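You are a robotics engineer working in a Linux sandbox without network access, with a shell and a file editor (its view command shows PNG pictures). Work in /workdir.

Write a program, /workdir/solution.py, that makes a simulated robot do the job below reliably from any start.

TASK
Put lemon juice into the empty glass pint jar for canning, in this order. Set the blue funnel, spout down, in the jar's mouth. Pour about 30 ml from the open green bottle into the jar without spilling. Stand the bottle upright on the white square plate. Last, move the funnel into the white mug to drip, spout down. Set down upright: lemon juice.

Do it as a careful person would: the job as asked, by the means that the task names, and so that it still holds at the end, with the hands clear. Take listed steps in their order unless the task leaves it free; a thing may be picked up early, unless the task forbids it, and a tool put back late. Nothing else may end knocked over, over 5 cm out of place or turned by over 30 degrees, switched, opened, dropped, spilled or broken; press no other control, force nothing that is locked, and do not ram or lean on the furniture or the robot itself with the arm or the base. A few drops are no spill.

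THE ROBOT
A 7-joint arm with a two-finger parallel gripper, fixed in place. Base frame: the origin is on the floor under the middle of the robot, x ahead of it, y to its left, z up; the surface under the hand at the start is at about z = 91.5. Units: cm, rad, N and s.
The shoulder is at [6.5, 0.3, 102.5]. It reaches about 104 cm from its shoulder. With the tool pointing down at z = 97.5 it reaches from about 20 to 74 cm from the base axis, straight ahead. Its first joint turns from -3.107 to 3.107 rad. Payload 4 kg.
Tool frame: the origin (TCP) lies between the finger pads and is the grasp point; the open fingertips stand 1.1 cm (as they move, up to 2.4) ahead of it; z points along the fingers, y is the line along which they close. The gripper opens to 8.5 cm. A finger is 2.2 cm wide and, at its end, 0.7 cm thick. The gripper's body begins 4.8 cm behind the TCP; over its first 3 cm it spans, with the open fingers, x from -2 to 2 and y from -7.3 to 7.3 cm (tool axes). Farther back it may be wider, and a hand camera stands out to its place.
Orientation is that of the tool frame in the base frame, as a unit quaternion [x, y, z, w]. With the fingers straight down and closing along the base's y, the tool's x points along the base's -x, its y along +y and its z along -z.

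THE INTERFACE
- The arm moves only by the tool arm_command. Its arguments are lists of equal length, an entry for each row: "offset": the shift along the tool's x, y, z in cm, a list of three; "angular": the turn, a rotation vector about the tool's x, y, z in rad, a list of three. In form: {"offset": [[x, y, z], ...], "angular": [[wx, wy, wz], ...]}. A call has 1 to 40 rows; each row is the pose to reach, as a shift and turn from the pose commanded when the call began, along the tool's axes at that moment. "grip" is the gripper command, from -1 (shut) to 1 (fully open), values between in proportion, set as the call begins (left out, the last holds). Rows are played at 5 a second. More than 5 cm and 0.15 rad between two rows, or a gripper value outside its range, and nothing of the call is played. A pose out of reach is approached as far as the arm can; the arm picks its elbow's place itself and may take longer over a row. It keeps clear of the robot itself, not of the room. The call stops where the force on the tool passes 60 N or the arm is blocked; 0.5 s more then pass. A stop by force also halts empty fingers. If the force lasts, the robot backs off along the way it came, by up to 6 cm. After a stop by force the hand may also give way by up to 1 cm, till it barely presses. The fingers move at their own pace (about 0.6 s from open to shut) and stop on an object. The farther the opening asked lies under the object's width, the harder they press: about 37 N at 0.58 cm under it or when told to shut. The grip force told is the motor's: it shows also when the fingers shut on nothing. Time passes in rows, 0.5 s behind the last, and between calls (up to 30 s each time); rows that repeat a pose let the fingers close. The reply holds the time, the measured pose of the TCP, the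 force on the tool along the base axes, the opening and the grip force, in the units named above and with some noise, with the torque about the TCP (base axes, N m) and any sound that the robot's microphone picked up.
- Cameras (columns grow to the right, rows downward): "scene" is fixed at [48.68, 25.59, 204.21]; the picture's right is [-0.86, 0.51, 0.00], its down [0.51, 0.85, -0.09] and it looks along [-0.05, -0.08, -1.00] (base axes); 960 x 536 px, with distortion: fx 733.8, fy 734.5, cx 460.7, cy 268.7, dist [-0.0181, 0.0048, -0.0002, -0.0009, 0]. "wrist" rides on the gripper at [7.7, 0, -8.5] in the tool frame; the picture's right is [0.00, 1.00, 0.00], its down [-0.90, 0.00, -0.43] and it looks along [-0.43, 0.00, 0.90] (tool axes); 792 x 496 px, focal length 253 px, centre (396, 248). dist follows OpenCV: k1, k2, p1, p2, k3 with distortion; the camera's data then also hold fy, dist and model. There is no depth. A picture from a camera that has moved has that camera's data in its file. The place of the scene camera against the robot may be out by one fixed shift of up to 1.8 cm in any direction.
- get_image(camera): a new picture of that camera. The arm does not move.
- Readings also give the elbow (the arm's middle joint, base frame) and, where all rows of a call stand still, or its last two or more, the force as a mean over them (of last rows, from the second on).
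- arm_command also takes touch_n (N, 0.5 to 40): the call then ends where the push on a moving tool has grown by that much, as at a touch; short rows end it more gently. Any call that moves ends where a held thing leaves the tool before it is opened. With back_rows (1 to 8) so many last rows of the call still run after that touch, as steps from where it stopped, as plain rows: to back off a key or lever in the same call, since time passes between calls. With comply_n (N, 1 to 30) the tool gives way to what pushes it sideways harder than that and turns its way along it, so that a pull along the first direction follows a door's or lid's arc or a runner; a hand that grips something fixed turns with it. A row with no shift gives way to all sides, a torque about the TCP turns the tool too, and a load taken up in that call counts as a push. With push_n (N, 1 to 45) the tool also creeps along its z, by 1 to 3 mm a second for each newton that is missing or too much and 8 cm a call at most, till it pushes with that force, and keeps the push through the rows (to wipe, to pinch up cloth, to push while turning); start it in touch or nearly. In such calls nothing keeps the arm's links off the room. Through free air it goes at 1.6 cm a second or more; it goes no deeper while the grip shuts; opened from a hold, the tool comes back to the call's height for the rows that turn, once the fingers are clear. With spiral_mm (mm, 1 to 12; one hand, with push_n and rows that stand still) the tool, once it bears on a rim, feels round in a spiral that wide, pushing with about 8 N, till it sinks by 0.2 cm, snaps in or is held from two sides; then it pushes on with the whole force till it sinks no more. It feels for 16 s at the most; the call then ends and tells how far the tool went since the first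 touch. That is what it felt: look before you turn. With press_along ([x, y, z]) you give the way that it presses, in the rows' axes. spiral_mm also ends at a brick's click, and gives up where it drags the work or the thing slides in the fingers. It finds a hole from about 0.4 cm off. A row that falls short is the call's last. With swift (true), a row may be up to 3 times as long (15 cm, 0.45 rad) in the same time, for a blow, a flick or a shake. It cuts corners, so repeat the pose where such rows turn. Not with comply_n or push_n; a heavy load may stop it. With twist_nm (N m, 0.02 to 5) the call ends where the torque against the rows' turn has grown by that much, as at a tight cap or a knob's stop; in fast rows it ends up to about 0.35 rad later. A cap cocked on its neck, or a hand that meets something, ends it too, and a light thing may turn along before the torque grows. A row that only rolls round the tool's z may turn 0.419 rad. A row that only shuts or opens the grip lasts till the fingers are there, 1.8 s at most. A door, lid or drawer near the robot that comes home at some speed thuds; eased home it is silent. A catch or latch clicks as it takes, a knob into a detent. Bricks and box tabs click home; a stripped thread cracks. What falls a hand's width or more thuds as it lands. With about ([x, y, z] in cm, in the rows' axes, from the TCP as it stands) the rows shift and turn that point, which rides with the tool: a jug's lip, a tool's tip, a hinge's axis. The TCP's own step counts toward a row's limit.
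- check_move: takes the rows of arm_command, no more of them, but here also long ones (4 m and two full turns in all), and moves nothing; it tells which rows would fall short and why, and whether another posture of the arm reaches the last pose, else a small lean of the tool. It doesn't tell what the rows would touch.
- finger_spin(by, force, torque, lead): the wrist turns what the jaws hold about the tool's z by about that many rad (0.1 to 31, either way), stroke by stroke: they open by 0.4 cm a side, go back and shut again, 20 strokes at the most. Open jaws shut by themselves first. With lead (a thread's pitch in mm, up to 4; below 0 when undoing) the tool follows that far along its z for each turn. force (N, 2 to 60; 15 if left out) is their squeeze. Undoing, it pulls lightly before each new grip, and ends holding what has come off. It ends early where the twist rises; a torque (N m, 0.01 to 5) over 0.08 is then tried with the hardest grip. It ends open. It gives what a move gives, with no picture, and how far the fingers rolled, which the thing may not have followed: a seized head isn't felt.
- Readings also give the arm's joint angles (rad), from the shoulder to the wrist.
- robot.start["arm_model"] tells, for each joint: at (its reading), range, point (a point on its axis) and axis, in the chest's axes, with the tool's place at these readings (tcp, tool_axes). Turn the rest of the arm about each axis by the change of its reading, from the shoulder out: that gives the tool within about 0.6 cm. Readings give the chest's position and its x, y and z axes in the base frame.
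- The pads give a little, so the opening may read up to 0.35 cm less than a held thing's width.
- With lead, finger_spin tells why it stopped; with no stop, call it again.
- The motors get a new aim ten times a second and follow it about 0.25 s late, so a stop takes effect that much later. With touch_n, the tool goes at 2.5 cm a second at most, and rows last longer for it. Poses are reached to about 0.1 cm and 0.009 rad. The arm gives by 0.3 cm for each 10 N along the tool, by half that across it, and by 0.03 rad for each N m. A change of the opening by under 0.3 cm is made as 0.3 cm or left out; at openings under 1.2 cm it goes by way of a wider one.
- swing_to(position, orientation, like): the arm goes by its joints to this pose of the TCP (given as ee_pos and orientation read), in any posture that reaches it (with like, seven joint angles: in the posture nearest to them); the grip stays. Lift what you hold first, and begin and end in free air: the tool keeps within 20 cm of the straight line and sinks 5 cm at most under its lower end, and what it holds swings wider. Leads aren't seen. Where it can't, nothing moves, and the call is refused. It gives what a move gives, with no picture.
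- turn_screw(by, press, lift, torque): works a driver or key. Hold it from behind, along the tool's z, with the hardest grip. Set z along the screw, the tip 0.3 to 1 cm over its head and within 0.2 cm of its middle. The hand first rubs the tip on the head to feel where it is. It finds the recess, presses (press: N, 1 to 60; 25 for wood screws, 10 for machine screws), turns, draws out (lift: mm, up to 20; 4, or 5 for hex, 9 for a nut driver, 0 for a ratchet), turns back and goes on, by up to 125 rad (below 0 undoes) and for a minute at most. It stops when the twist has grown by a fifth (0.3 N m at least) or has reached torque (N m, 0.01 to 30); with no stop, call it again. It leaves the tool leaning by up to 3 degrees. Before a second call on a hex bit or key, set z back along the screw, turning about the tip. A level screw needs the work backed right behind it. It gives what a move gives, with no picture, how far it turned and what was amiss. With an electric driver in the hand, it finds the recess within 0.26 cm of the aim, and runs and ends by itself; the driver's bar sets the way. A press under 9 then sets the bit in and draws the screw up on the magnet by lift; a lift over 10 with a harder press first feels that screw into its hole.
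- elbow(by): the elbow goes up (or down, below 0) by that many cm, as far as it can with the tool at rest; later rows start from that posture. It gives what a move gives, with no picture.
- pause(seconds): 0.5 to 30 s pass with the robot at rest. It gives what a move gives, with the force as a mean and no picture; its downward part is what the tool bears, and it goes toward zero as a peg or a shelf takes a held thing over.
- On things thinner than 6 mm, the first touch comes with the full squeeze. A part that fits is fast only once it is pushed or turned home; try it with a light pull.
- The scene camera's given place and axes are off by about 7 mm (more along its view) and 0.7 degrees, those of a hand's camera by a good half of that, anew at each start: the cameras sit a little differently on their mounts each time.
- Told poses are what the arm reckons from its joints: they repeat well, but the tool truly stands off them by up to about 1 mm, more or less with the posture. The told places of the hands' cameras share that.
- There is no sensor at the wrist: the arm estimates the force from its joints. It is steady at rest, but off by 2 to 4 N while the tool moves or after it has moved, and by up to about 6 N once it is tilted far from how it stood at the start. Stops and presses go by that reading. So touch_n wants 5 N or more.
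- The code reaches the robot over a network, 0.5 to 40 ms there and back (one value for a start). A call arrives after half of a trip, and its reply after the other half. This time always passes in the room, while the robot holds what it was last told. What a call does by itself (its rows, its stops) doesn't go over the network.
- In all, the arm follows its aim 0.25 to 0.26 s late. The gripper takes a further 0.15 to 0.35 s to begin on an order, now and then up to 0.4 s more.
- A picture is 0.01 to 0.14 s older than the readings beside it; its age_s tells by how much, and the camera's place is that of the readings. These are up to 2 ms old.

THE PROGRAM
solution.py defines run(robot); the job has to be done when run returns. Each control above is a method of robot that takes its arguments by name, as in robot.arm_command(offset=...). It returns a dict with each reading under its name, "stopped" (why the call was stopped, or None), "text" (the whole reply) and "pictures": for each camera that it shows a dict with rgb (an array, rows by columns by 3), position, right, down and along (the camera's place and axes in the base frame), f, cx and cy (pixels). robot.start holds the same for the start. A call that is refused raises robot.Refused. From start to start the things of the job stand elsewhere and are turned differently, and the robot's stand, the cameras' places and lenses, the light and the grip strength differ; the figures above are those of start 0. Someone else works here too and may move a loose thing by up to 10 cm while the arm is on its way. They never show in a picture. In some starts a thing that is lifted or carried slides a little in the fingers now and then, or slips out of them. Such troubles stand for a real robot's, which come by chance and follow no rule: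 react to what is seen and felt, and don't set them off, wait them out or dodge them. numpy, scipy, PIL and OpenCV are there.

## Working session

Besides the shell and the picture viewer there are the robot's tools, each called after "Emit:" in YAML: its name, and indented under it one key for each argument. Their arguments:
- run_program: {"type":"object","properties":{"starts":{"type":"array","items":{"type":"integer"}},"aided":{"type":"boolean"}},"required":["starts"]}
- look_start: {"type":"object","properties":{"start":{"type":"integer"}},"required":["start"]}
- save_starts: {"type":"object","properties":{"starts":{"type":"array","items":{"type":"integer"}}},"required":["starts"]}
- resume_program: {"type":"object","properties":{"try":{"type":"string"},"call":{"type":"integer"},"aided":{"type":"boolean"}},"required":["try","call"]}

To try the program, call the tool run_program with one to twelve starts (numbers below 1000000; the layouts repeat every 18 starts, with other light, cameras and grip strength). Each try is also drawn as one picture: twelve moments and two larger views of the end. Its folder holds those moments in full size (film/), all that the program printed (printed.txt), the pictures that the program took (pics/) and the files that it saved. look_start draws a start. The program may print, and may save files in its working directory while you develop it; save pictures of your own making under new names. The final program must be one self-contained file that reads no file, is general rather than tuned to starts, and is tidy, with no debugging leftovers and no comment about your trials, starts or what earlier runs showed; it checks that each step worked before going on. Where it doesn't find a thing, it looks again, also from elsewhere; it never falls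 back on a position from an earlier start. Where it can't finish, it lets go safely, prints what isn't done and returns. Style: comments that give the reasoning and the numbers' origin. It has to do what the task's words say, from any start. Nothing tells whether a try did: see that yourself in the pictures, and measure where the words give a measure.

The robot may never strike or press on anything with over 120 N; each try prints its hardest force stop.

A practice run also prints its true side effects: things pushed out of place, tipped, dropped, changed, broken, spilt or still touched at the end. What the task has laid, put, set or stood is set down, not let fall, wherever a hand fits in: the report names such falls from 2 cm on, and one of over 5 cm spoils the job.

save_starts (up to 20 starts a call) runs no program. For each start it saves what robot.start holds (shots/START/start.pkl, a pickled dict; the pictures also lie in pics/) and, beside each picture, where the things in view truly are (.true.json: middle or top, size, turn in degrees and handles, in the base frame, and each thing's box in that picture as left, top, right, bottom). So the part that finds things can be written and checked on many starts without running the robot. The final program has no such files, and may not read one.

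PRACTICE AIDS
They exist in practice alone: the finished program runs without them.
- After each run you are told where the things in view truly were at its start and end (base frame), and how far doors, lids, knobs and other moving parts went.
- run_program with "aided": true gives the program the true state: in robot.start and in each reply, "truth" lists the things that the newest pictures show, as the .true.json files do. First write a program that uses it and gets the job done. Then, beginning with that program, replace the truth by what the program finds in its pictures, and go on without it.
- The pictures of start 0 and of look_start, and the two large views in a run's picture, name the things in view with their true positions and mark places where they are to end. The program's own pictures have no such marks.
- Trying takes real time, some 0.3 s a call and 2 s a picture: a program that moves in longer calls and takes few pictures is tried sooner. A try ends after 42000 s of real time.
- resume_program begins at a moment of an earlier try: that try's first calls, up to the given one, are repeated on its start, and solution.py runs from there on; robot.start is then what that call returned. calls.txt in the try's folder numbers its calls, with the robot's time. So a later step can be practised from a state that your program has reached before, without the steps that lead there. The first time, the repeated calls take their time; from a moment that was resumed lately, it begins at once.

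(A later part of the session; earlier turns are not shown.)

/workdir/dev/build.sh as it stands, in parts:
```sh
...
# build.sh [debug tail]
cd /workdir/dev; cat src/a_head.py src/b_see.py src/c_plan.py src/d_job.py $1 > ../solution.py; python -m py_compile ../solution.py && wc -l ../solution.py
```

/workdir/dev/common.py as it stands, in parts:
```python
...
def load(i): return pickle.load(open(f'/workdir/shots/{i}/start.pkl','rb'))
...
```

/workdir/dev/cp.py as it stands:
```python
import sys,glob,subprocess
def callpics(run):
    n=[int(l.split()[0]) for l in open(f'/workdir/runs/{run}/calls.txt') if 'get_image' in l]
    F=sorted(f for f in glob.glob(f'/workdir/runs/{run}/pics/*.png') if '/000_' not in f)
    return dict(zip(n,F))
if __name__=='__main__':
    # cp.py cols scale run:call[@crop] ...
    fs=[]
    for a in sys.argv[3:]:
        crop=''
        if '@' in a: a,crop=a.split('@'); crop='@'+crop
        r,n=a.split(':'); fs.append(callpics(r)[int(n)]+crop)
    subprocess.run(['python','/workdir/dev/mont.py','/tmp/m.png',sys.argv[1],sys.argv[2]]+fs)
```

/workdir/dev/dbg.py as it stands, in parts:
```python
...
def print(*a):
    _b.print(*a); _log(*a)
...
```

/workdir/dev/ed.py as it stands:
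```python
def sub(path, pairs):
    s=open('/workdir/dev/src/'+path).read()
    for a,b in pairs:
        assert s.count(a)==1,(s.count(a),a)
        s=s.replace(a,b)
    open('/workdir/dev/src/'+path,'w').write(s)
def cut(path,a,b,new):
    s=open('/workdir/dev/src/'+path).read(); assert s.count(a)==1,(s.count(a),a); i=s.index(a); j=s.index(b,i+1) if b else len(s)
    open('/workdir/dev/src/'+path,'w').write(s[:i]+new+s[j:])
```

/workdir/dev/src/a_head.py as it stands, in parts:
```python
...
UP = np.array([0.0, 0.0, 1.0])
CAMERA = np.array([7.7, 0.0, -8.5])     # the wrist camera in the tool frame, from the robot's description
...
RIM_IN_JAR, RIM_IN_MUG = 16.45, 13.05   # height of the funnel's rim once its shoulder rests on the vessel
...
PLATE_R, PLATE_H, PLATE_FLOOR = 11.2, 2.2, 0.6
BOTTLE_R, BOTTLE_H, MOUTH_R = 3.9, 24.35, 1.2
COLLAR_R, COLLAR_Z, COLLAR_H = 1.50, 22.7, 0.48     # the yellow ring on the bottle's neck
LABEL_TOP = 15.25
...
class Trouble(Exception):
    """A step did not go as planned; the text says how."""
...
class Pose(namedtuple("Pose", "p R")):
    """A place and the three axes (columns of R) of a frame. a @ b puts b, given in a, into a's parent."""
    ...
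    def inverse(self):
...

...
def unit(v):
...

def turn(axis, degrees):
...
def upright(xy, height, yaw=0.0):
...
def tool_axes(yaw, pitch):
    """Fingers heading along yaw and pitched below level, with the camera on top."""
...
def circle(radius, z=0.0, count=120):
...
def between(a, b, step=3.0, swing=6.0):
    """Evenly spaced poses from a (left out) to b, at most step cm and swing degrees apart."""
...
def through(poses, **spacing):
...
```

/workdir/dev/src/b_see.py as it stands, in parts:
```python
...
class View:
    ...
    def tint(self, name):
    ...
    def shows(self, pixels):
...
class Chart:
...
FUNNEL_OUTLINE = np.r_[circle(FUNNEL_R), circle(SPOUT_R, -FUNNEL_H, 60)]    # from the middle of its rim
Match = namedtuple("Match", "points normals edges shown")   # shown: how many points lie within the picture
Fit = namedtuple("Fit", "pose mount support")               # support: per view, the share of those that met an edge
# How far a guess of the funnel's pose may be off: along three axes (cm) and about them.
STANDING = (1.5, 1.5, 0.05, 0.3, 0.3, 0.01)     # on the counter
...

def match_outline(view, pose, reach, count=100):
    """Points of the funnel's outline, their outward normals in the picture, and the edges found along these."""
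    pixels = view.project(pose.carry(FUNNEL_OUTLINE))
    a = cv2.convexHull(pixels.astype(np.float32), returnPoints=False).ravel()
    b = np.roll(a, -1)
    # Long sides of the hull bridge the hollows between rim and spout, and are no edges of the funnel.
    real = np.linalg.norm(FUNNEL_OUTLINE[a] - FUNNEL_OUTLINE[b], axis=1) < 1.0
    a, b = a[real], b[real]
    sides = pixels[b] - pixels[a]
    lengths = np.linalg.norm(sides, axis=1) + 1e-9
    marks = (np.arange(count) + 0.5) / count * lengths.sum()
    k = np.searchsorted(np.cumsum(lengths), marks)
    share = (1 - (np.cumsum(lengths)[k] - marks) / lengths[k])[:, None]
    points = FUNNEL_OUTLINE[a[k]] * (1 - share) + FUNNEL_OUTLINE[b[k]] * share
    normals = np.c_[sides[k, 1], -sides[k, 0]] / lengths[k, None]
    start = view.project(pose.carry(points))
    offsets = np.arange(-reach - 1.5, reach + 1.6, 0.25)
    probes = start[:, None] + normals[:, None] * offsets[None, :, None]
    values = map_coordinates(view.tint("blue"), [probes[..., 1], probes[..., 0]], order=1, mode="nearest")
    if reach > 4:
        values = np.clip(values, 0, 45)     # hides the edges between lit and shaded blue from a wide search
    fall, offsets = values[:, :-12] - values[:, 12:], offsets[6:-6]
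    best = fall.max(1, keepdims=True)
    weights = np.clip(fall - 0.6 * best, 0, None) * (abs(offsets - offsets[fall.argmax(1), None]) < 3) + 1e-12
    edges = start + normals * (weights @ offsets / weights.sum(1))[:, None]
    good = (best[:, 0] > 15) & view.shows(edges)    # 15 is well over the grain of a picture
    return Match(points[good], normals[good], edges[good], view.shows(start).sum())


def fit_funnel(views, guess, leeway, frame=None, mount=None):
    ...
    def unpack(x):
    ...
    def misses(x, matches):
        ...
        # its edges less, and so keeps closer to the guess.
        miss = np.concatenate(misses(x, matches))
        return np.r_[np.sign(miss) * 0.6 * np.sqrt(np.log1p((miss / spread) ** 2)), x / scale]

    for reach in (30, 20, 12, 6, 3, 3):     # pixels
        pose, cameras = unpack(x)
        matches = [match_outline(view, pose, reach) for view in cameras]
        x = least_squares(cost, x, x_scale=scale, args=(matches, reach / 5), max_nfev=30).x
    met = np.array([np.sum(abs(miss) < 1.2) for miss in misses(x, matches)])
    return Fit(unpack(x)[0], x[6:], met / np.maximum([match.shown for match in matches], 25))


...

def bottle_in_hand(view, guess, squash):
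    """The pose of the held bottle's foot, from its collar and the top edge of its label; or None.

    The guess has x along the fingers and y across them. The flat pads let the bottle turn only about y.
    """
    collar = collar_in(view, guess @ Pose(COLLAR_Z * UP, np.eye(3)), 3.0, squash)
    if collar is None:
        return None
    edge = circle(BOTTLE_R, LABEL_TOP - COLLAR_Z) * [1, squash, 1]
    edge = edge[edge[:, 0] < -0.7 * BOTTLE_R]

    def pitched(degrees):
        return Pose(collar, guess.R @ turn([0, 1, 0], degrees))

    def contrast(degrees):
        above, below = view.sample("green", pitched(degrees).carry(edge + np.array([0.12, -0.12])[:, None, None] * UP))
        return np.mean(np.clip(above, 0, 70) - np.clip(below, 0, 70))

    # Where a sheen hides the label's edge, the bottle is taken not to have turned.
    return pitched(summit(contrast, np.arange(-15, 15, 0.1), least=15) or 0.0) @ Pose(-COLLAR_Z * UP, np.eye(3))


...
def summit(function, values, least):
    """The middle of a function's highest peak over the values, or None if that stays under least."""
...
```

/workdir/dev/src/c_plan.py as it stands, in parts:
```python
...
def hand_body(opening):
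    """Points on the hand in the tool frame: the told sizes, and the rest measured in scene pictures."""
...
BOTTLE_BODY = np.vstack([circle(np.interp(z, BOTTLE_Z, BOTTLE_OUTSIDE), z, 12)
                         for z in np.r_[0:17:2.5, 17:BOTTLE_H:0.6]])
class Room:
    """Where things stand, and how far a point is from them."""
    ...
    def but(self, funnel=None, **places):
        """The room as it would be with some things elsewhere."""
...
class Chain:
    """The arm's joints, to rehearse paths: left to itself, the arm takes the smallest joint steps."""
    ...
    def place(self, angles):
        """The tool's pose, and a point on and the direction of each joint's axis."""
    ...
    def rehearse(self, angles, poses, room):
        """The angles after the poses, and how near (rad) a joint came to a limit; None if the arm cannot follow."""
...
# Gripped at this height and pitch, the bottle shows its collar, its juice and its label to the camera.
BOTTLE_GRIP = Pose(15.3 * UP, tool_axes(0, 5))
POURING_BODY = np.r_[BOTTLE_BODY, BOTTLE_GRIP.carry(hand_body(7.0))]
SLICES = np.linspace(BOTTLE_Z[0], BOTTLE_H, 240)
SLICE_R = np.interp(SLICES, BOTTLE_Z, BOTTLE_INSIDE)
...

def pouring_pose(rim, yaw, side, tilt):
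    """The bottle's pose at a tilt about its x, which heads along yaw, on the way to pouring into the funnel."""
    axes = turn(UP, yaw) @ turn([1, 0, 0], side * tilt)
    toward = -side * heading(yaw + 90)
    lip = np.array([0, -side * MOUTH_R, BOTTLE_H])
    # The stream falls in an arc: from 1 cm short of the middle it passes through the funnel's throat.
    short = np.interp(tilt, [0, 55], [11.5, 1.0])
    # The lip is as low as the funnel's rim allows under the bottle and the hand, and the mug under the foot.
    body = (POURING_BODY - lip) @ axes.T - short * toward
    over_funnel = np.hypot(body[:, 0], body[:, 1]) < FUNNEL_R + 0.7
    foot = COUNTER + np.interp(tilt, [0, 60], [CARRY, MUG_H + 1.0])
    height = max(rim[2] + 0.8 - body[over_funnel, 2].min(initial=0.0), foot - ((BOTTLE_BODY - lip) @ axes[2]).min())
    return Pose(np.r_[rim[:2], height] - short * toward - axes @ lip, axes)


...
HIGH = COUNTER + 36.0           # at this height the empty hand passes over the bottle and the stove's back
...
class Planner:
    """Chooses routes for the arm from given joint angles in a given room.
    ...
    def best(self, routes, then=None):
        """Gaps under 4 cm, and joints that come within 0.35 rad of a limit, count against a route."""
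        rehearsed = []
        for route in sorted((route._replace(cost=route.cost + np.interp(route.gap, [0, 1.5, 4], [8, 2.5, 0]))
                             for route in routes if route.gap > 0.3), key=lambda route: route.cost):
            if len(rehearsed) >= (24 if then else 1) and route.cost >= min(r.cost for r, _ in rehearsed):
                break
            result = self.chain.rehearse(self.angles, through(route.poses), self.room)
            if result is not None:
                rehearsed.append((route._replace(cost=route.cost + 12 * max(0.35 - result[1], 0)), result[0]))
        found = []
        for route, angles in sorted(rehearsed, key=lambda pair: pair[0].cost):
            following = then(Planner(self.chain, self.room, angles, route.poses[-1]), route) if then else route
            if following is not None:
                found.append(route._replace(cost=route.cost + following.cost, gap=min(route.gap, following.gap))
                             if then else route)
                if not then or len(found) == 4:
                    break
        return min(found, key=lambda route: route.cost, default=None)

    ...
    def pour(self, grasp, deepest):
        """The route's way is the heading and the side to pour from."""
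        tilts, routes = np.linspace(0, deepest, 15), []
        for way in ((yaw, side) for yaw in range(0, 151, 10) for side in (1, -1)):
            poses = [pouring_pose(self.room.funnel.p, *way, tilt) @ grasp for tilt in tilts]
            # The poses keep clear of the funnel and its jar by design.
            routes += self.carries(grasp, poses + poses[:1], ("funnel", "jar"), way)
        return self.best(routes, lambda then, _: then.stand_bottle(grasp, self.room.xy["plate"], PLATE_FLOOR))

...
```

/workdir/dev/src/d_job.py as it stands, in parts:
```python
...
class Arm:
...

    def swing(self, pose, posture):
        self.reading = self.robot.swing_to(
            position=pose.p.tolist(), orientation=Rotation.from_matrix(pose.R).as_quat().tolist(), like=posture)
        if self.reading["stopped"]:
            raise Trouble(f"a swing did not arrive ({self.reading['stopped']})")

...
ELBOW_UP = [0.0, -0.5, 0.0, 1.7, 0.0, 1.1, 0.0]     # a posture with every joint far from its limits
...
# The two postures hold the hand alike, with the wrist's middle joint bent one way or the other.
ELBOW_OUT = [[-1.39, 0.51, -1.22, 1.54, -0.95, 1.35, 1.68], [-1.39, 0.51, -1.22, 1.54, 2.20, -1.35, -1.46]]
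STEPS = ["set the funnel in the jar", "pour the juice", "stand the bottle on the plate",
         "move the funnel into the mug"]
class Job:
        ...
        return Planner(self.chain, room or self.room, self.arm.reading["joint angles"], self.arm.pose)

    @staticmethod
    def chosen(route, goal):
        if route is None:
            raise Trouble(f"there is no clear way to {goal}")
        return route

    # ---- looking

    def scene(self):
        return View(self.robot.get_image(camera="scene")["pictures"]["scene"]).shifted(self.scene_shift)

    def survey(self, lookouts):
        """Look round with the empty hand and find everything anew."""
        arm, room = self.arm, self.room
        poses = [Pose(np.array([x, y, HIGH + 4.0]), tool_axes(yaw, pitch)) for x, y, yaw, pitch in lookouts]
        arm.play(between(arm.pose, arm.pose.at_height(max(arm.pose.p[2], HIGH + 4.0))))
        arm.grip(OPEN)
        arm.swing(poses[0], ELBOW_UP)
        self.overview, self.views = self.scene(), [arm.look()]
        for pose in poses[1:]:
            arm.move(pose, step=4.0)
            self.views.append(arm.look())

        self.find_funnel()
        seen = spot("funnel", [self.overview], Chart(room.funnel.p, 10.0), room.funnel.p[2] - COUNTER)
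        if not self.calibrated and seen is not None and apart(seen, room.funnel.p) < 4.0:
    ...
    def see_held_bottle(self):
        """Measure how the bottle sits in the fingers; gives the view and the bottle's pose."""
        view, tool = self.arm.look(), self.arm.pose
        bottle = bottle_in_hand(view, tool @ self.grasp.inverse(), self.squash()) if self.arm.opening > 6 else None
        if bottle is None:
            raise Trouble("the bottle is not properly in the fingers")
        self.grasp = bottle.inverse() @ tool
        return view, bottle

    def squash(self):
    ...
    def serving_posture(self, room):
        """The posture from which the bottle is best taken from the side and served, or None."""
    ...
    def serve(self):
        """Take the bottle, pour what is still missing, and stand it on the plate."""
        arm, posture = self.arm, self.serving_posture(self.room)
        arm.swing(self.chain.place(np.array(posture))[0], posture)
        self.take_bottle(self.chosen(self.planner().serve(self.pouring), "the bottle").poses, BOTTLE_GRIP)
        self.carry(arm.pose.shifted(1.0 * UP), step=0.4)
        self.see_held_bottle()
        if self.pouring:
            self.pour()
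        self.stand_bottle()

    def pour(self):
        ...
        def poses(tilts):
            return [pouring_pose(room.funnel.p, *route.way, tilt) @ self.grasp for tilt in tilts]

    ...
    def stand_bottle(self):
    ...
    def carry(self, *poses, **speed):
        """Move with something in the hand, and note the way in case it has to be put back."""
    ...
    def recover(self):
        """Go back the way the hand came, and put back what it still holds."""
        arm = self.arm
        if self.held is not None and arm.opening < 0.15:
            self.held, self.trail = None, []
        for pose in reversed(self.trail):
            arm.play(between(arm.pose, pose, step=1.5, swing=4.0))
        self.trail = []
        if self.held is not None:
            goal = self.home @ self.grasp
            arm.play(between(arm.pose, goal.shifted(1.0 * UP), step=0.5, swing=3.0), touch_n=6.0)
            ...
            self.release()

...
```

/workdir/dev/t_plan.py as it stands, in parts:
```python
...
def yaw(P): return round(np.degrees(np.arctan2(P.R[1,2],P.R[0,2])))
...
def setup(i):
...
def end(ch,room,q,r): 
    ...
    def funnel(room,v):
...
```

```bash
cd /workdir/dev
head -20 t_plan.py; cat > t_swing.py <<'EOF'
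exec(open('t_run.py').read())
import pickle
st=pickle.load(open('/workdir/shots/0/start.pkl','rb')); ch=Chain(st)
np.set_printoptions(precision=2,suppress=True,linewidth=200)
print(ch.limits.T)
UPP=np.array([0.0, -0.5, 0.0, 1.7, 0.0, 1.1, 0.0])
A=np.array([-1.39, 0.51, -1.22, 1.54, -0.95, 1.35, 1.68]);B=np.array([-1.39, 0.51, -1.22, 1.54, 2.20, -1.35, -1.46])
def mir(q): q=q.copy(); q[0]+=np.pi; q[1]*=-1; q[2]+=np.pi; return q
room=Room(); room.stove=36; room.funnel=upright((50,0),5)
L=[Pose(np.array([x,y,HIGH+4]),tool_axes(yaw,p)) for x,y,yaw,p in [(30, -4, 0, 55), (30, 16, 10, 55), (50, 16, 30, 60), (48, -4, -20, 60)]]
q0=ch.rehearse(UPP,between(ch.place(UPP)[0],L[0],step=1,swing=2),room)[0]; print('first',q0)
q=ch.rehearse(q0,through(L),room)[0]; print('last',q)
def path(a,b,name):
    P=[ch.place(x) for x in np.linspace(a,b,21)]; p=np.array([t[0].p for t in P]); d=unit(p[-1]-p[0]+1e-9)
    s=np.clip((p-p[0])@d,0,np.linalg.norm(p[-1]-p[0])); dev=np.linalg.norm(p-p[0]-s[:,None]*d,axis=1).max()
    print(name,'dev',round(dev,1),'from',p[0],'to',p[-1],'minz',p[:,2].min().round(1),'x',p[:,0].min().round(),p[:,0].max().round(),'y',p[:,1].min().round(),p[:,1].max().round(),'dq',abs(b-a).max().round(2))
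for nm,T in (('A',A),('B',B),('mA',mir(A)),('mB',mir(B))):
    for snm,s in (('first',q0),('last',q)):
        path(s,T,snm+nm); m=(s+T)/2; path(s,m,'   h1'); path(m,T,'   h2'); print('      mid',m)
EOF
python t_swing.py
```

```text
import sys,time,os; sys.path.insert(0,'/workdir/dev')
from t_spot import tr, C
for f in 'a_head b_see c_plan'.split(): exec(open(f'/workdir/dev/src/{f}.py').read())
LOOKOUTS = [(30, -4, 0, 55), (30, 16, 10, 55), (50, 16, 30, 60), (48, -4, -20, 60)]
def yaw(P): return round(np.degrees(np.arctan2(P.R[1,2],P.R[0,2])))
def swv(P):
    ax=unit(P[5]-P[1]); r=unit(np.cross(ax,UP)); return np.degrees(np.arctan2((P[3]-P[1])@r,(P[3]-P[1])@np.cross(r,ax)))
def ik(ch,pose,sw,q):
    f=lambda q:(lambda t,P,W:np.r_[(t.p-pose.p)/30,Rotation.from_matrix(pose.R@t.R.T).as_rotvec(),np.radians(swv(P)-sw)])(*ch.place(q))
    r=least_squares(f,np.array(q,float),max_nfev=100); assert r.cost<1e-6; return (r.x+np.pi)%(2*np.pi)-np.pi
def setup(i):
    ch=Chain(C.load(i)); T=tr(i); room=Room()
    room.stove=T['plate'][1]+37.7; room.xy={k:T[k] for k in('bottle','plate','mug','jar')}; room.xy['berries']=T['plate']+[19,-5]; room.funnel=upright(T['funnel'],FUNNEL_H)
    q=ch.rehearse([0.047,-0.515,0.141,1.539,0.012,1.503,0.101],through([Pose(np.array([x,y,130.]),tool_axes(a,b)) for x,y,a,b in LOOKOUTS]),room)[0]
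    return ch,room,q
def end(ch,room,q,r): 
    a,sp=ch.rehearse(q,through(r.poses),room); return Planner(ch,room,a,r.poses[-1]),f'g{r.gap:.1f} s{sp:.2f}'
if __name__=='__main__':
  SW=float(os.environ.get('SW',35)); mode=os.environ.get('M','fb')
  for i in map(int,sys.argv[1:]) if sys.argv[1:] else range(18):
[[-3.05 -2.2  -3.05  0.03 -3.05 -2.04 -3.05]
 [ 3.05  2.2   3.05  2.53  3.05  2.04  3.05]]
first [ 0.04 -0.49  0.14  1.48  0.01  1.54  0.11]
last [-0.13 -0.01 -0.17  1.13  0.19  1.53 -0.35]
firstA dev 13.3 from [ 30.   -4.  131.5] to [ 49.91   4.99 130.3 ] minz 118.7 x 30.0 50.0 y -4.0 10.0 dq 1.57
   h1 dev 1.1 from [ 30.   -4.  131.5] to [ 43.95   9.15 119.25] minz 119.3 x 30.0 44.0 y -4.0 9.0 dq 0.79
   h2 dev 3.7 from [ 43.95   9.15 119.25] to [ 49.91   4.99 130.3 ] minz 118.7 x 44.0 50.0 y 5.0 10.0 dq 0.79
      mid [-0.68  0.01 -0.54  1.51 -0.47  1.45  0.89]
lastA dev 11.7 from [ 48.   -4.  131.5] to [ 49.91   4.99 130.3 ] minz 118.7 x 48.0 51.0 y -4.0 8.0 dq 2.03
   h1 dev 1.2 from [ 48.   -4.  131.5] to [ 50.53   5.78 118.66] minz 118.7 x 48.0 51.0 y -4.0 6.0 dq 1.01
   h2 dev 2.0 from [ 50.53   5.78 118.66] to [ 49.91   4.99 130.3 ] minz 118.7 x 50.0 51.0 y 5.0 8.0 dq 1.01
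      mid [-0.76  0.25 -0.69  1.34 -0.38  1.44  0.67]
firstB dev 28.6 from [ 30.   -4.  131.5] to [ 49.87   4.94 129.98] minz 130.0 x 30.0 71.0 y -16.0 5.0 dq 2.89
   h1 dev 7.7 from [ 30.   -4.  131.5] to [ 66.97 -10.95 146.56] minz 131.5 x 30.0 67.0 y -16.0 -4.0 dq 1.45
   h2 dev 10.5 from [ 66.97 -10.95 146.56] to [ 49.87   4.94 129.98] minz 130.0 x 50.0 71.0 y -11.0 5.0 dq 1.45
      mid [-0.68  0.01 -0.54  1.51  1.1   0.1  -0.68]
lastB dev 31.5 from [ 48.   -4.  131.5] to [ 49.87   4.94 129.98] minz 130.0 x 48.0 75.0 y -18.0 5.0 dq 2.88
   h1 dev 6.0 from [ 48.   -4.  131.5] to [ 74.59 -14.64 144.61] minz 131.5 x 48.0 75.0 y -18.0 -4.0 dq 1.44
   h2 dev 7.4 from [ 74.59 -14.64 144.61] to [ 49.87   4.94 129.98] minz 130.0 x 50.0 75.0 y -15.0 5.0 dq 1.44
      mid [-0.76  0.25 -0.69  1.34  1.19  0.09 -0.9 ]
firstmA dev 2.0 from [ 30.   -4.  131.5] to [ 52.22   5.41 130.3 ] minz 130.3 x 30.0 52.0 y -4.0 5.0 dq 1.78
   h1 dev 0.4 from [ 30.   -4.  131.5] to [ 37.91  -0.05 132.78] minz 131.5 x 30.0 38.0 y -4.0 -0.0 dq 0.89
   h2 dev 0.9 from [ 37.91  -0.05 132.78] to [ 52.22   5.41 130.3 ] minz 130.3 x 38.0 52.0 y -0.0 5.0 dq 0.89
      mid [ 0.89 -0.5   1.03  1.51 -0.47  1.45  0.89]
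lastmA dev 7.8 from [ 48.   -4.  131.5] to [ 52.22   5.41 130.3 ] minz 130.3 x 44.0 52.0 y -4.0 5.0 dq 2.09
   h1 dev 0.7 from [ 48.   -4.  131.5] to [ 43.79   4.02 133.68] minz 131.5 x 44.0 48.0 y -4.0 4.0 dq 1.04
   h2 dev 1.2 from [ 43.79   4.02 133.68] to [ 52.22   5.41 130.3 ] minz 130.3 x 44.0 52.0 y 4.0 5.0 dq 1.04
      mid [ 0.81 -0.26  0.88  1.34 -0.38  1.44  0.67]
firstmB dev 41.6 from [ 30.   -4.  131.5] to [ 52.18   5.36 129.98] minz 130.0 x 30.0 60.0 y -31.0 5.0 dq 2.89
   h1 dev 5.9 from [ 30.   -4.  131.5] to [ 52.57 -30.24 156.31] minz 131.5 x 30.0 53.0 y -31.0 -4.0 dq 1.45
   h2 dev 10.4 from [ 52.57 -30.24 156.31] to [ 52.18   5.36 129.98] minz 130.0 x 52.0 60.0 y -30.0 5.0 dq 1.45
      mid [ 0.89 -0.5   1.03  1.51  1.1   0.1  -0.68]
lastmB dev 38.0 from [ 48.   -4.  131.5] to [ 52.18   5.36 129.98] minz 130.0 x 48.0 60.0 y -19.0 5.0 dq 2.88
   h1 dev 5.4 from [ 48.   -4.  131.5] to [ 56.63 -17.57 165.9 ] minz 131.5 x 48.0 57.0 y -19.0 -4.0 dq 1.44
   h2 dev 6.4 from [ 56.63 -17.57 165.9 ] to [ 52.18   5.36 129.98] minz 130.0 x 52.0 60.0 y -18.0 5.0 dq 1.44
      mid [ 0.81 -0.26  0.88  1.34  1.19  0.09 -0.9 ]
```

```bash
cd /workdir/dev; cat >> t_swing.py <<'EOF'
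print('-----')
mA,mB=mir(A),mir(B); mA[:3]=mB[:3]=[1.75,-0.51,1.92]
ends=[q,q0,mB,np.array([2.3,-0.75,1.97,1.65,2.1,-0.76,-1.2])]
for via in ([0.4,-0.2,0.5,1.45,1.15,0.1,-0.8],[0.3,-0.1,0.6,1.45,1.15,0.1,-0.8],[0.5,-0.2,0.4,1.5,1.1,0.1,-0.8],[1.0,-0.3,0.9,1.6,1.1,0.1,-0.8],[0.4,-0.3,0.9,1.6,1.1,0.1,-0.8],[0.0,-0.2,0.6,1.6,1.1,0.1,-0.8]):
    print(via)
    for e in ends: path(e,np.array(via),'   ')
EOF
python t_swing.py | sed -n '/-----/,$p'
```

```text
-----
[0.4, -0.2, 0.5, 1.45, 1.15, 0.1, -0.8]
    dev 7.4 from [ 48.   -4.  131.5] to [ 58.1  -12.96 160.46] minz 131.5 x 48.0 58.0 y -17.0 -4.0 dq 1.43
    dev 11.4 from [ 30.   -4.  131.5] to [ 58.1  -12.96 160.46] minz 131.5 x 30.0 58.0 y -21.0 -4.0 dq 1.44
    dev 5.5 from [ 52.16   5.34 130.01] to [ 58.1  -12.96 160.46] minz 130.0 x 52.0 58.0 y -13.0 5.0 dq 1.45
    dev 5.4 from [ 62.37  23.23 120.62] to [ 58.1  -12.96 160.46] minz 120.6 x 57.0 66.0 y -13.0 23.0 dq 1.9
[0.3, -0.1, 0.6, 1.45, 1.15, 0.1, -0.8]
    dev 5.7 from [ 48.   -4.  131.5] to [ 60.21 -22.41 155.55] minz 131.5 x 48.0 60.0 y -24.0 -4.0 dq 1.43
    dev 9.8 from [ 30.   -4.  131.5] to [ 60.21 -22.41 155.55] minz 131.5 x 30.0 60.0 y -27.0 -4.0 dq 1.44
    dev 10.0 from [ 52.16   5.34 130.01] to [ 60.21 -22.41 155.55] minz 130.0 x 52.0 60.0 y -22.0 5.0 dq 1.45
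    dev 7.6 from [ 62.37  23.23 120.62] to [ 60.21 -22.41 155.55] minz 120.6 x 59.0 66.0 y -22.0 23.0 dq 2.0
[0.5, -0.2, 0.4, 1.5, 1.1, 0.1, -0.8]
    dev 8.7 from [ 48.   -4.  131.5] to [ 59.73  -1.13 157.9 ] minz 131.5 x 48.0 60.0 y -10.0 -1.0 dq 1.43
    dev 12.8 from [ 30.   -4.  131.5] to [ 59.73  -1.13 157.9 ] minz 131.5 x 30.0 60.0 y -15.0 -1.0 dq 1.44
    dev 4.5 from [ 52.16   5.34 130.01] to [ 59.73  -1.13 157.9 ] minz 130.0 x 52.0 60.0 y -1.0 5.0 dq 1.52
    dev 3.7 from [ 62.37  23.23 120.62] to [ 59.73  -1.13 157.9 ] minz 120.6 x 57.0 65.0 y -1.0 23.0 dq 1.8
[1.0, -0.3, 0.9, 1.6, 1.1, 0.1, -0.8]
    dev 6.1 from [ 48.   -4.  131.5] to [ 61.88  -6.97 150.65] minz 131.5 x 48.0 62.0 y -12.0 -4.0 dq 1.43
    dev 12.4 from [ 30.   -4.  131.5] to [ 61.88  -6.97 150.65] minz 131.5 x 30.0 62.0 y -18.0 -4.0 dq 1.44
    dev 5.5 from [ 52.16   5.34 130.01] to [ 61.88  -6.97 150.65] minz 130.0 x 52.0 62.0 y -7.0 5.0 dq 1.45
    dev 5.2 from [ 62.37  23.23 120.62] to [ 61.88  -6.97 150.65] minz 120.6 x 62.0 67.0 y -7.0 23.0 dq 1.3
[0.4, -0.3, 0.9, 1.6, 1.1, 0.1, -0.8]
    dev 3.5 from [ 48.   -4.  131.5] to [ 48.18 -37.31 150.65] minz 131.5 x 48.0 52.0 y -37.0 -4.0 dq 1.43
    dev 4.9 from [ 30.   -4.  131.5] to [ 48.18 -37.31 150.65] minz 131.5 x 30.0 48.0 y -38.0 -4.0 dq 1.44
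    dev 12.3 from [ 52.16   5.34 130.01] to [ 48.18 -37.31 150.65] minz 130.0 x 48.0 59.0 y -37.0 5.0 dq 1.45
    dev 12.4 from [ 62.37  23.23 120.62] to [ 48.18 -37.31 150.65] minz 120.6 x 48.0 68.0 y -37.0 23.0 dq 1.9
[0.0, -0.2, 0.6, 1.6, 1.1, 0.1, -0.8]
    dev 4.8 from [ 48.   -4.  131.5] to [ 47.74 -37.51 150.56] minz 131.5 x 48.0 52.0 y -38.0 -4.0 dq 1.43
    dev 4.6 from [ 30.   -4.  131.5] to [ 47.74 -37.51 150.56] minz 131.5 x 30.0 48.0 y -38.0 -4.0 dq 1.44
    dev 13.0 from [ 52.16   5.34 130.01] to [ 47.74 -37.51 150.56] minz 130.0 x 48.0 57.0 y -38.0 5.0 dq 1.75
    dev 12.1 from [ 62.37  23.23 120.62] to [ 47.74 -37.51 150.56] minz 120.6 x 48.0 66.0 y -38.0 23.0 dq 2.3
```

```bash
cd /workdir/dev; cat > e10.py <<'EOF'
from ed import *
sub('b_see.py', [
('''Match = namedtuple("Match", "points normals edges shown")   # shown: how many points lie within the picture
Fit = namedtuple("Fit", "pose mount support")               # support: per view, the share of those that met an edge
''','''Match = namedtuple("Match", "points normals edges")
Fit = namedtuple("Fit", "pose mount support")   # support: per view, the share of the outline that met an edge
PROBES = 100                                    # points along the part of the outline that lies within a picture
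'''),
('def match_outline(view, pose, reach, count=100):','def match_outline(view, pose, reach):'),
('''    real = np.linalg.norm(FUNNEL_OUTLINE[a] - FUNNEL_OUTLINE[b], axis=1) < 1.0
    a, b = a[real], b[real]
''','''    real = (np.linalg.norm(FUNNEL_OUTLINE[a] - FUNNEL_OUTLINE[b], axis=1) < 1.0) & view.shows(pixels[a])
    a, b = a[real], b[real]
    if len(a) < 10:
        return Match(np.zeros((0, 3)), np.zeros((0, 2)), np.zeros((0, 2)))
'''),
('(np.arange(count) + 0.5) / count * lengths.sum()','(np.arange(PROBES) + 0.5) / PROBES * lengths.sum()'),
('edges[good], view.shows(start).sum())','edges[good])'),
('''    met = np.array([np.sum(abs(miss) < 1.2) for miss in misses(x, matches)])
    return Fit(unpack(x)[0], x[6:], met / np.maximum([match.shown for match in matches], 25))
''','''    return Fit(unpack(x)[0], x[6:], np.array([np.sum(abs(miss) < 1.5) / PROBES for miss in misses(x, matches)]))
'''),
('''    found = []
    _, _, blobs, _ = cv2.connectedComponentsWithStats((tint > 0.35 * (view.tint("grey") + 15)).astype(np.uint8))
''','''    # A sheen can cut the collar in two, so gaps of a quarter of its width are closed.
    bridge = np.ones((1, 2 * int(np.ptp(ends(guess.p)[:2]) / 8) + 1))
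    yellow = cv2.morphologyEx((tint > 0.35 * (view.tint("grey") + 15)).astype(np.uint8), cv2.MORPH_CLOSE, bridge)
    blobs, found = cv2.connectedComponentsWithStats(yellow)[2], []
'''),
('''def bottle_in_hand(view, guess, squash):
''','''def label_shows(grasp):
    """Whether the camera sees the label's top edge above the palm, with this grasp on the bottle."""
    sight = grasp.inverse().carry(np.array([-BOTTLE_R, 0, LABEL_TOP])) - CAMERA
    return -sight[0] < 1.77 * sight[2]      # the palm's edge lies a little over 60 degrees below the tool's z


def bottle_in_hand(view, tool, guess, squash):
'''),
('''    def pitched(degrees):
        return Pose(collar, guess.R @ turn([0, 1, 0], degrees))
''','''    def pitched(degrees):
        return Pose(collar, guess.R @ turn([0, 1, 0], degrees)) @ Pose(-COLLAR_Z * UP, np.eye(3))
'''),
('edge = circle(BOTTLE_R, LABEL_TOP - COLLAR_Z) *','edge = circle(BOTTLE_R, LABEL_TOP) *'),
('''    # Where a sheen hides the label's edge, the bottle is taken not to have turned.
    return pitched(summit(contrast, np.arange(-15, 15, 0.1), least=15) or 0.0) @ Pose(-COLLAR_Z * UP, np.eye(3))
''','''    # Where the palm or a sheen hides the label's edge, the bottle is taken not to have turned.
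    if not label_shows(pitched(0.0).inverse() @ tool):
        return pitched(0.0)
    return pitched(summit(contrast, np.arange(-15, 15, 0.1), least=15) or 0.0)
'''),
])
sub('c_plan.py', [
('''BOTTLE_GRIP = Pose(15.3 * UP, tool_axes(0, 5))
POURING_BODY = np.r_[BOTTLE_BODY, BOTTLE_GRIP.carry(hand_body(7.0))]
''','''BOTTLE_GRIP = Pose(np.array([-0.4, 0.0, 14.8]), tool_axes(0, 5))
HOLDING_HAND = hand_body(7.0)
'''),
('''def pouring_pose(rim, yaw, side, tilt):
    """The bottle's pose at a tilt about its x, which heads along yaw, on the way to pouring into the funnel."""
''','''def pouring_pose(rim, grasp, yaw, side, tilt):
    """The tool's pose with the bottle tilted about its x, which heads along yaw, to pour into the funnel."""
'''),
('body = (POURING_BODY - lip) @ axes.T','body = (np.r_[BOTTLE_BODY, grasp.carry(HOLDING_HAND)] - lip) @ axes.T'),
('- short * toward - axes @ lip, axes)','- short * toward - axes @ lip, axes) @ grasp'),
('pouring_pose(self.room.funnel.p, *way, tilt) @ grasp','pouring_pose(self.room.funnel.p, grasp, *way, tilt)'),
])
sub('d_job.py', [
('''    def swing(self, pose, posture):
''','''    def swing(self, pose, posture):
        """Go by the joints to the pose, in a posture like the given one."""
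'''),
('''ELBOW_OUT = [[-1.39, 0.51, -1.22, 1.54, -0.95, 1.35, 1.68], [-1.39, 0.51, -1.22, 1.54, 2.20, -1.35, -1.46]]
''','''ELBOW_OUT = [[1.75, -0.51, 1.92, 1.54, -0.95, 1.35, 1.68], [1.75, -0.51, 1.92, 1.54, 2.20, -1.35, -1.46]]
WRIST_STRAIGHT = [1.0, -0.3, 0.9, 1.6, 1.1, 0.1, -0.8]      # half way between the bends, with the hand high
'''),
('''    # ---- looking
''','''    def take_posture(self, posture, pose=None):
        if self.arm.reading["joint angles"][5] * posture[5] < 0:
            self.take_posture_directly(WRIST_STRAIGHT)
        self.take_posture_directly(posture, pose)

    # ---- looking
'''.replace('''            self.take_posture_directly(WRIST_STRAIGHT)
        self.take_posture_directly(posture, pose)
''','''            self.arm.swing(self.chain.place(WRIST_STRAIGHT)[0], WRIST_STRAIGHT)
        self.arm.swing(pose or self.chain.place(posture)[0], posture)
''')),
('arm.swing(poses[0], ELBOW_UP)','self.take_posture(ELBOW_UP, poses[0])'),
('''        arm, posture = self.arm, self.serving_posture(self.room)
        arm.swing(self.chain.place(np.array(posture))[0], posture)
''','''        arm = self.arm
        self.take_posture(self.serving_posture(self.room))
'''),
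('''        bottle = bottle_in_hand(view, tool @ self.grasp.inverse(), self.squash()) if self.arm.opening > 6 else None
        if bottle is None:
            raise Trouble("the bottle is not properly in the fingers")
        self.grasp = bottle.inverse() @ tool
''','''        bottle = bottle_in_hand(view, tool, tool @ self.grasp.inverse(), self.squash())
        if bottle is None or self.arm.opening < 6.0:
            raise Trouble("the bottle is not properly in the fingers")
        self.grasp = bottle.inverse() @ tool
        if self.pouring and not label_shows(self.grasp):
            raise Trouble("the bottle has slid too far to be poured from")
'''),
('pouring_pose(room.funnel.p, *route.way, tilt) @ self.grasp','pouring_pose(room.funnel.p, self.grasp, *route.way, tilt)'),
])
EOF
python e10.py && sed -i 's/^_wrap(Arm, "lower".*/&\n_wrap(Arm, "swing", lambda j, r, *a: _log(f"#{j.robot.n} t{j.reading['"'"'time'"'"']:.0f} swing", j.reading["joint angles"]))/' dbg.py && ./build.sh dbg.py; sed -n 20,60p t_plan.py; python cp.py 3 0.7 013_start2:35 013_start2:37 013_start2:39 013_start2:44 013_start2:48 013_start2:51
```

```text
1362 ../solution.py
  for i in map(int,sys.argv[1:]) if sys.argv[1:] else range(18):
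    t0=time.time(); ch,room,q=setup(i); s=f'{i:2d} '
    def funnel(room,v):
        r=Planner(ch,room,q).take_funnel(v)
        if r is None: return f'NO {v} '
        p,t=end(ch,room,q,r); r2=p.carry_funnel(room.funnel.inverse()@r.poses[4],v); _,t2=end(ch,room,p.angles,r2)
        return f'pinch {yaw(r.poses[4])} {t} {v} {yaw(r2.poses[5])} {t2} up{r2.poses[3].p[2]-r2.poses[4].p[2]:.0f} | '
    if 'f' in mode: s+=funnel(room,'jar')
    room=room.but(funnel=upright(room.xy['jar'],RIM_IN_JAR))
    if 'b' in mode:
        qs=ik(ch,Pose(np.array([50,5,128.]),tool_axes(70,10)),SW,eval(os.environ.get('Q','[.5,.3,.5,1.5,1.2,-1.3,-1]')))
        r=Planner(ch,room,qs).serve(True)
        if r is None:
            s+='NOGRASP '
        else:
            p,t=end(ch,room,qs,r); r2=p.pour(BOTTLE_GRIP,88); p2,t2=end(ch,room,p.angles,r2); r3=p2.stand_bottle(BOTTLE_GRIP,room.xy['plate'],PLATE_FLOOR); _,t3=end(ch,room,p2.angles,r3)
            s+=f'grasp {yaw(r.poses[4])} {t} pour {r2.way} {t2} plate {yaw(r3.poses[4])} {t3} | '
    if 'f' in mode: s+=funnel(room.but(bottle=room.xy['plate']),'mug')
    print(s,round(time.time()-t0),flush=True)
  if 'b' in mode: print(qs,ch.place(qs)[1][3])
```

View /tmp/m.png

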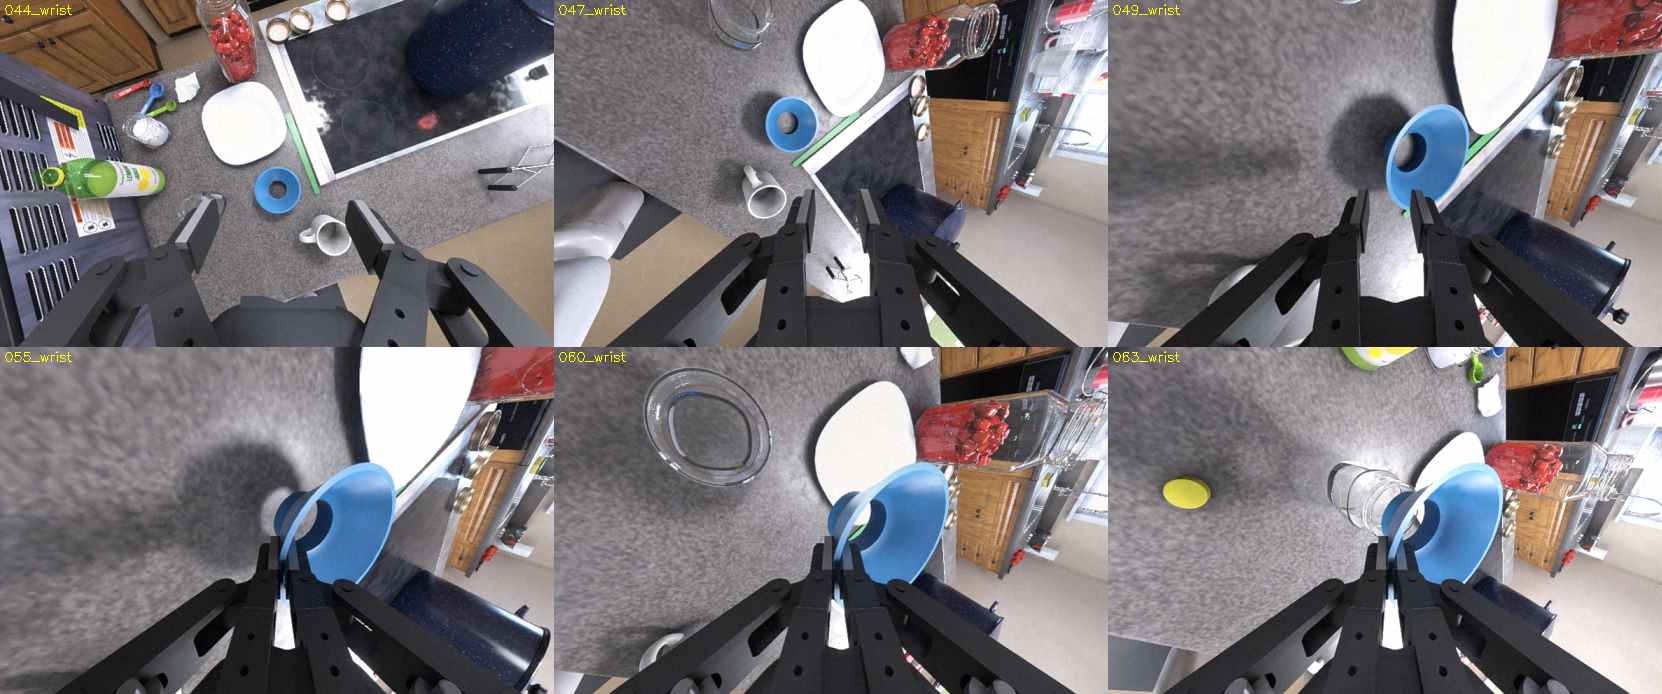

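```bash
cd /workdir/dev; cat > t_plan2.py <<'EOF'
exec(open('t_plan.py').read().split("if __name__")[0])
EO=[[1.75, -0.51, 1.92, 1.54, -0.95, 1.35, 1.68], [1.75, -0.51, 1.92, 1.54, 2.20, -1.35, -1.46]]
for i in map(int,sys.argv[1:]):
    t0=time.time(); ch,room,q=setup(i); s=f'{i:2d} '
    room=room.but(funnel=upright(room.xy['jar'],RIM_IN_JAR))
    for qs in EO:
        r=Planner(ch,room,qs).serve(True)
        if r is None: s+='NOGRASP | '; continue
        p,t=end(ch,room,qs,r); r2=p.pour(BOTTLE_GRIP,88); p2,t2=end(ch,room,p.angles,r2); r3=p2.stand_bottle(BOTTLE_GRIP,room.xy['plate'],PLATE_FLOOR); _,t3=end(ch,room,p2.angles,r3)
        s+=f'c{r.cost:.1f} grasp {yaw(r.poses[4])} {t} pour {r2.way} {t2} plate {yaw(r3.poses[4])} {t3} | '
    print(s,round(time.time()-t0),flush=True)
EOF
(python t_plan2.py 0 1 2 3 4 5 6 7 8 > /tmp/p1.txt 2>&1 & python t_plan2.py 9 10 11 12 13 14 15 16 17 > /tmp/p2.txt 2>&1; wait); cat /tmp/p1.txt /tmp/p2.txt
```

```text
 0 NOGRASP | NOGRASP |  0
 1 c6.2 grasp 85 g2.0 s0.45 pour (90, 1) g2.0 s0.39 plate 50 g2.0 s0.38 | c3.3 grasp 75 g2.9 s0.64 pour (50, -1) g2.9 s0.20 plate 50 g5.6 s0.46 |  12
 2 NOGRASP | NOGRASP |  0
 3 c8.2 grasp 110 g2.0 s0.39 pour (90, 1) g2.0 s0.36 plate 60 g2.0 s0.33 | c5.3 grasp 110 g2.8 s0.39 pour (100, -1) g2.9 s0.21 plate 60 g5.3 s0.45 |  16
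 4 c7.4 grasp 105 g2.0 s0.44 pour (100, 1) g2.0 s0.42 plate 60 g2.0 s0.45 | c3.4 grasp 105 g2.9 s0.44 pour (90, -1) g2.9 s0.32 plate 60 g5.1 s0.65 |  14
 5 c8.8 grasp 115 g2.0 s0.21 pour (110, 1) g2.0 s0.39 plate 50 g2.0 s0.46 | c8.8 grasp 115 g2.0 s0.21 pour (110, 1) g2.0 s0.39 plate 50 g2.0 s0.46 |  11
 6 c8.7 grasp 80 g2.0 s0.56 pour (100, 1) g2.0 s0.26 plate 60 g2.0 s0.24 | c3.8 grasp 80 g2.9 s0.57 pour (110, -1) g2.9 s0.21 plate 60 g4.8 s0.50 |  16
 7 c6.8 grasp 100 g2.0 s0.37 pour (100, 1) g2.0 s0.34 plate 50 g2.0 s0.32 | c3.5 grasp 100 g2.9 s0.37 pour (100, -1) g2.9 s0.23 plate 50 g4.7 s0.54 |  13
 8 c9.7 grasp 80 g2.0 s0.59 pour (100, 1) g2.0 s0.21 plate 50 g2.0 s0.22 | c3.6 grasp 65 g2.9 s0.69 pour (110, -1) g2.9 s0.25 plate 50 g4.6 s0.53 |  14
 9 c6.0 grasp 85 g2.0 s0.44 pour (90, 1) g2.0 s0.35 plate 60 g2.0 s0.40 | c1.4 grasp 70 g3.5 s0.55 pour (70, -1) g3.5 s0.51 plate 60 g5.5 s0.71 |  13
10 NOGRASP | NOGRASP |  0
11 c5.9 grasp 90 g2.0 s0.51 pour (90, 1) g2.0 s0.35 plate 80 g2.0 s0.40 | c1.5 grasp 90 g2.9 s0.51 pour (80, -1) g2.9 s0.42 plate 80 g5.2 s0.48 |  13
12 c6.3 grasp 85 g2.0 s0.51 pour (100, 1) g2.0 s0.44 plate 60 g2.0 s0.49 | c1.4 grasp 70 g3.5 s0.63 pour (70, -1) g3.5 s0.43 plate 60 g5.3 s0.69 |  14
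13 c9.3 grasp 95 g1.9 s0.33 pour (90, 1) g2.0 s0.27 plate 70 g2.0 s0.45 | c4.6 grasp 95 g1.9 s0.33 pour (80, -1) g2.9 s0.31 plate 70 g4.7 s0.56 |  11
14 c6.3 grasp 95 g2.0 s0.45 pour (100, 1) g2.0 s0.39 plate 60 g2.0 s0.37 | c1.7 grasp 80 g2.9 s0.67 pour (90, -1) g2.9 s0.35 plate 60 g5.1 s0.68 |  14
15 c6.8 grasp 90 g2.0 s0.60 pour (100, 1) g2.0 s0.34 plate 60 g2.0 s0.32 | c2.7 grasp 85 g2.9 s0.64 pour (100, -1) g2.9 s0.28 plate 60 g5.2 s0.58 |  16
16 c5.4 grasp 80 g2.0 s0.34 pour (80, 1) g2.0 s0.43 plate 80 g2.0 s0.46 | c5.4 grasp 80 g2.0 s0.39 pour (80, 1) g2.0 s0.43 plate 80 g2.0 s0.46 |  11
17 c6.5 grasp 95 g2.0 s0.35 pour (90, 1) g2.0 s0.38 plate 60 g2.0 s0.44 | c2.2 grasp 95 g2.9 s0.35 pour (80, -1) g2.9 s0.37 plate 60 g4.3 s0.64 |  12
```

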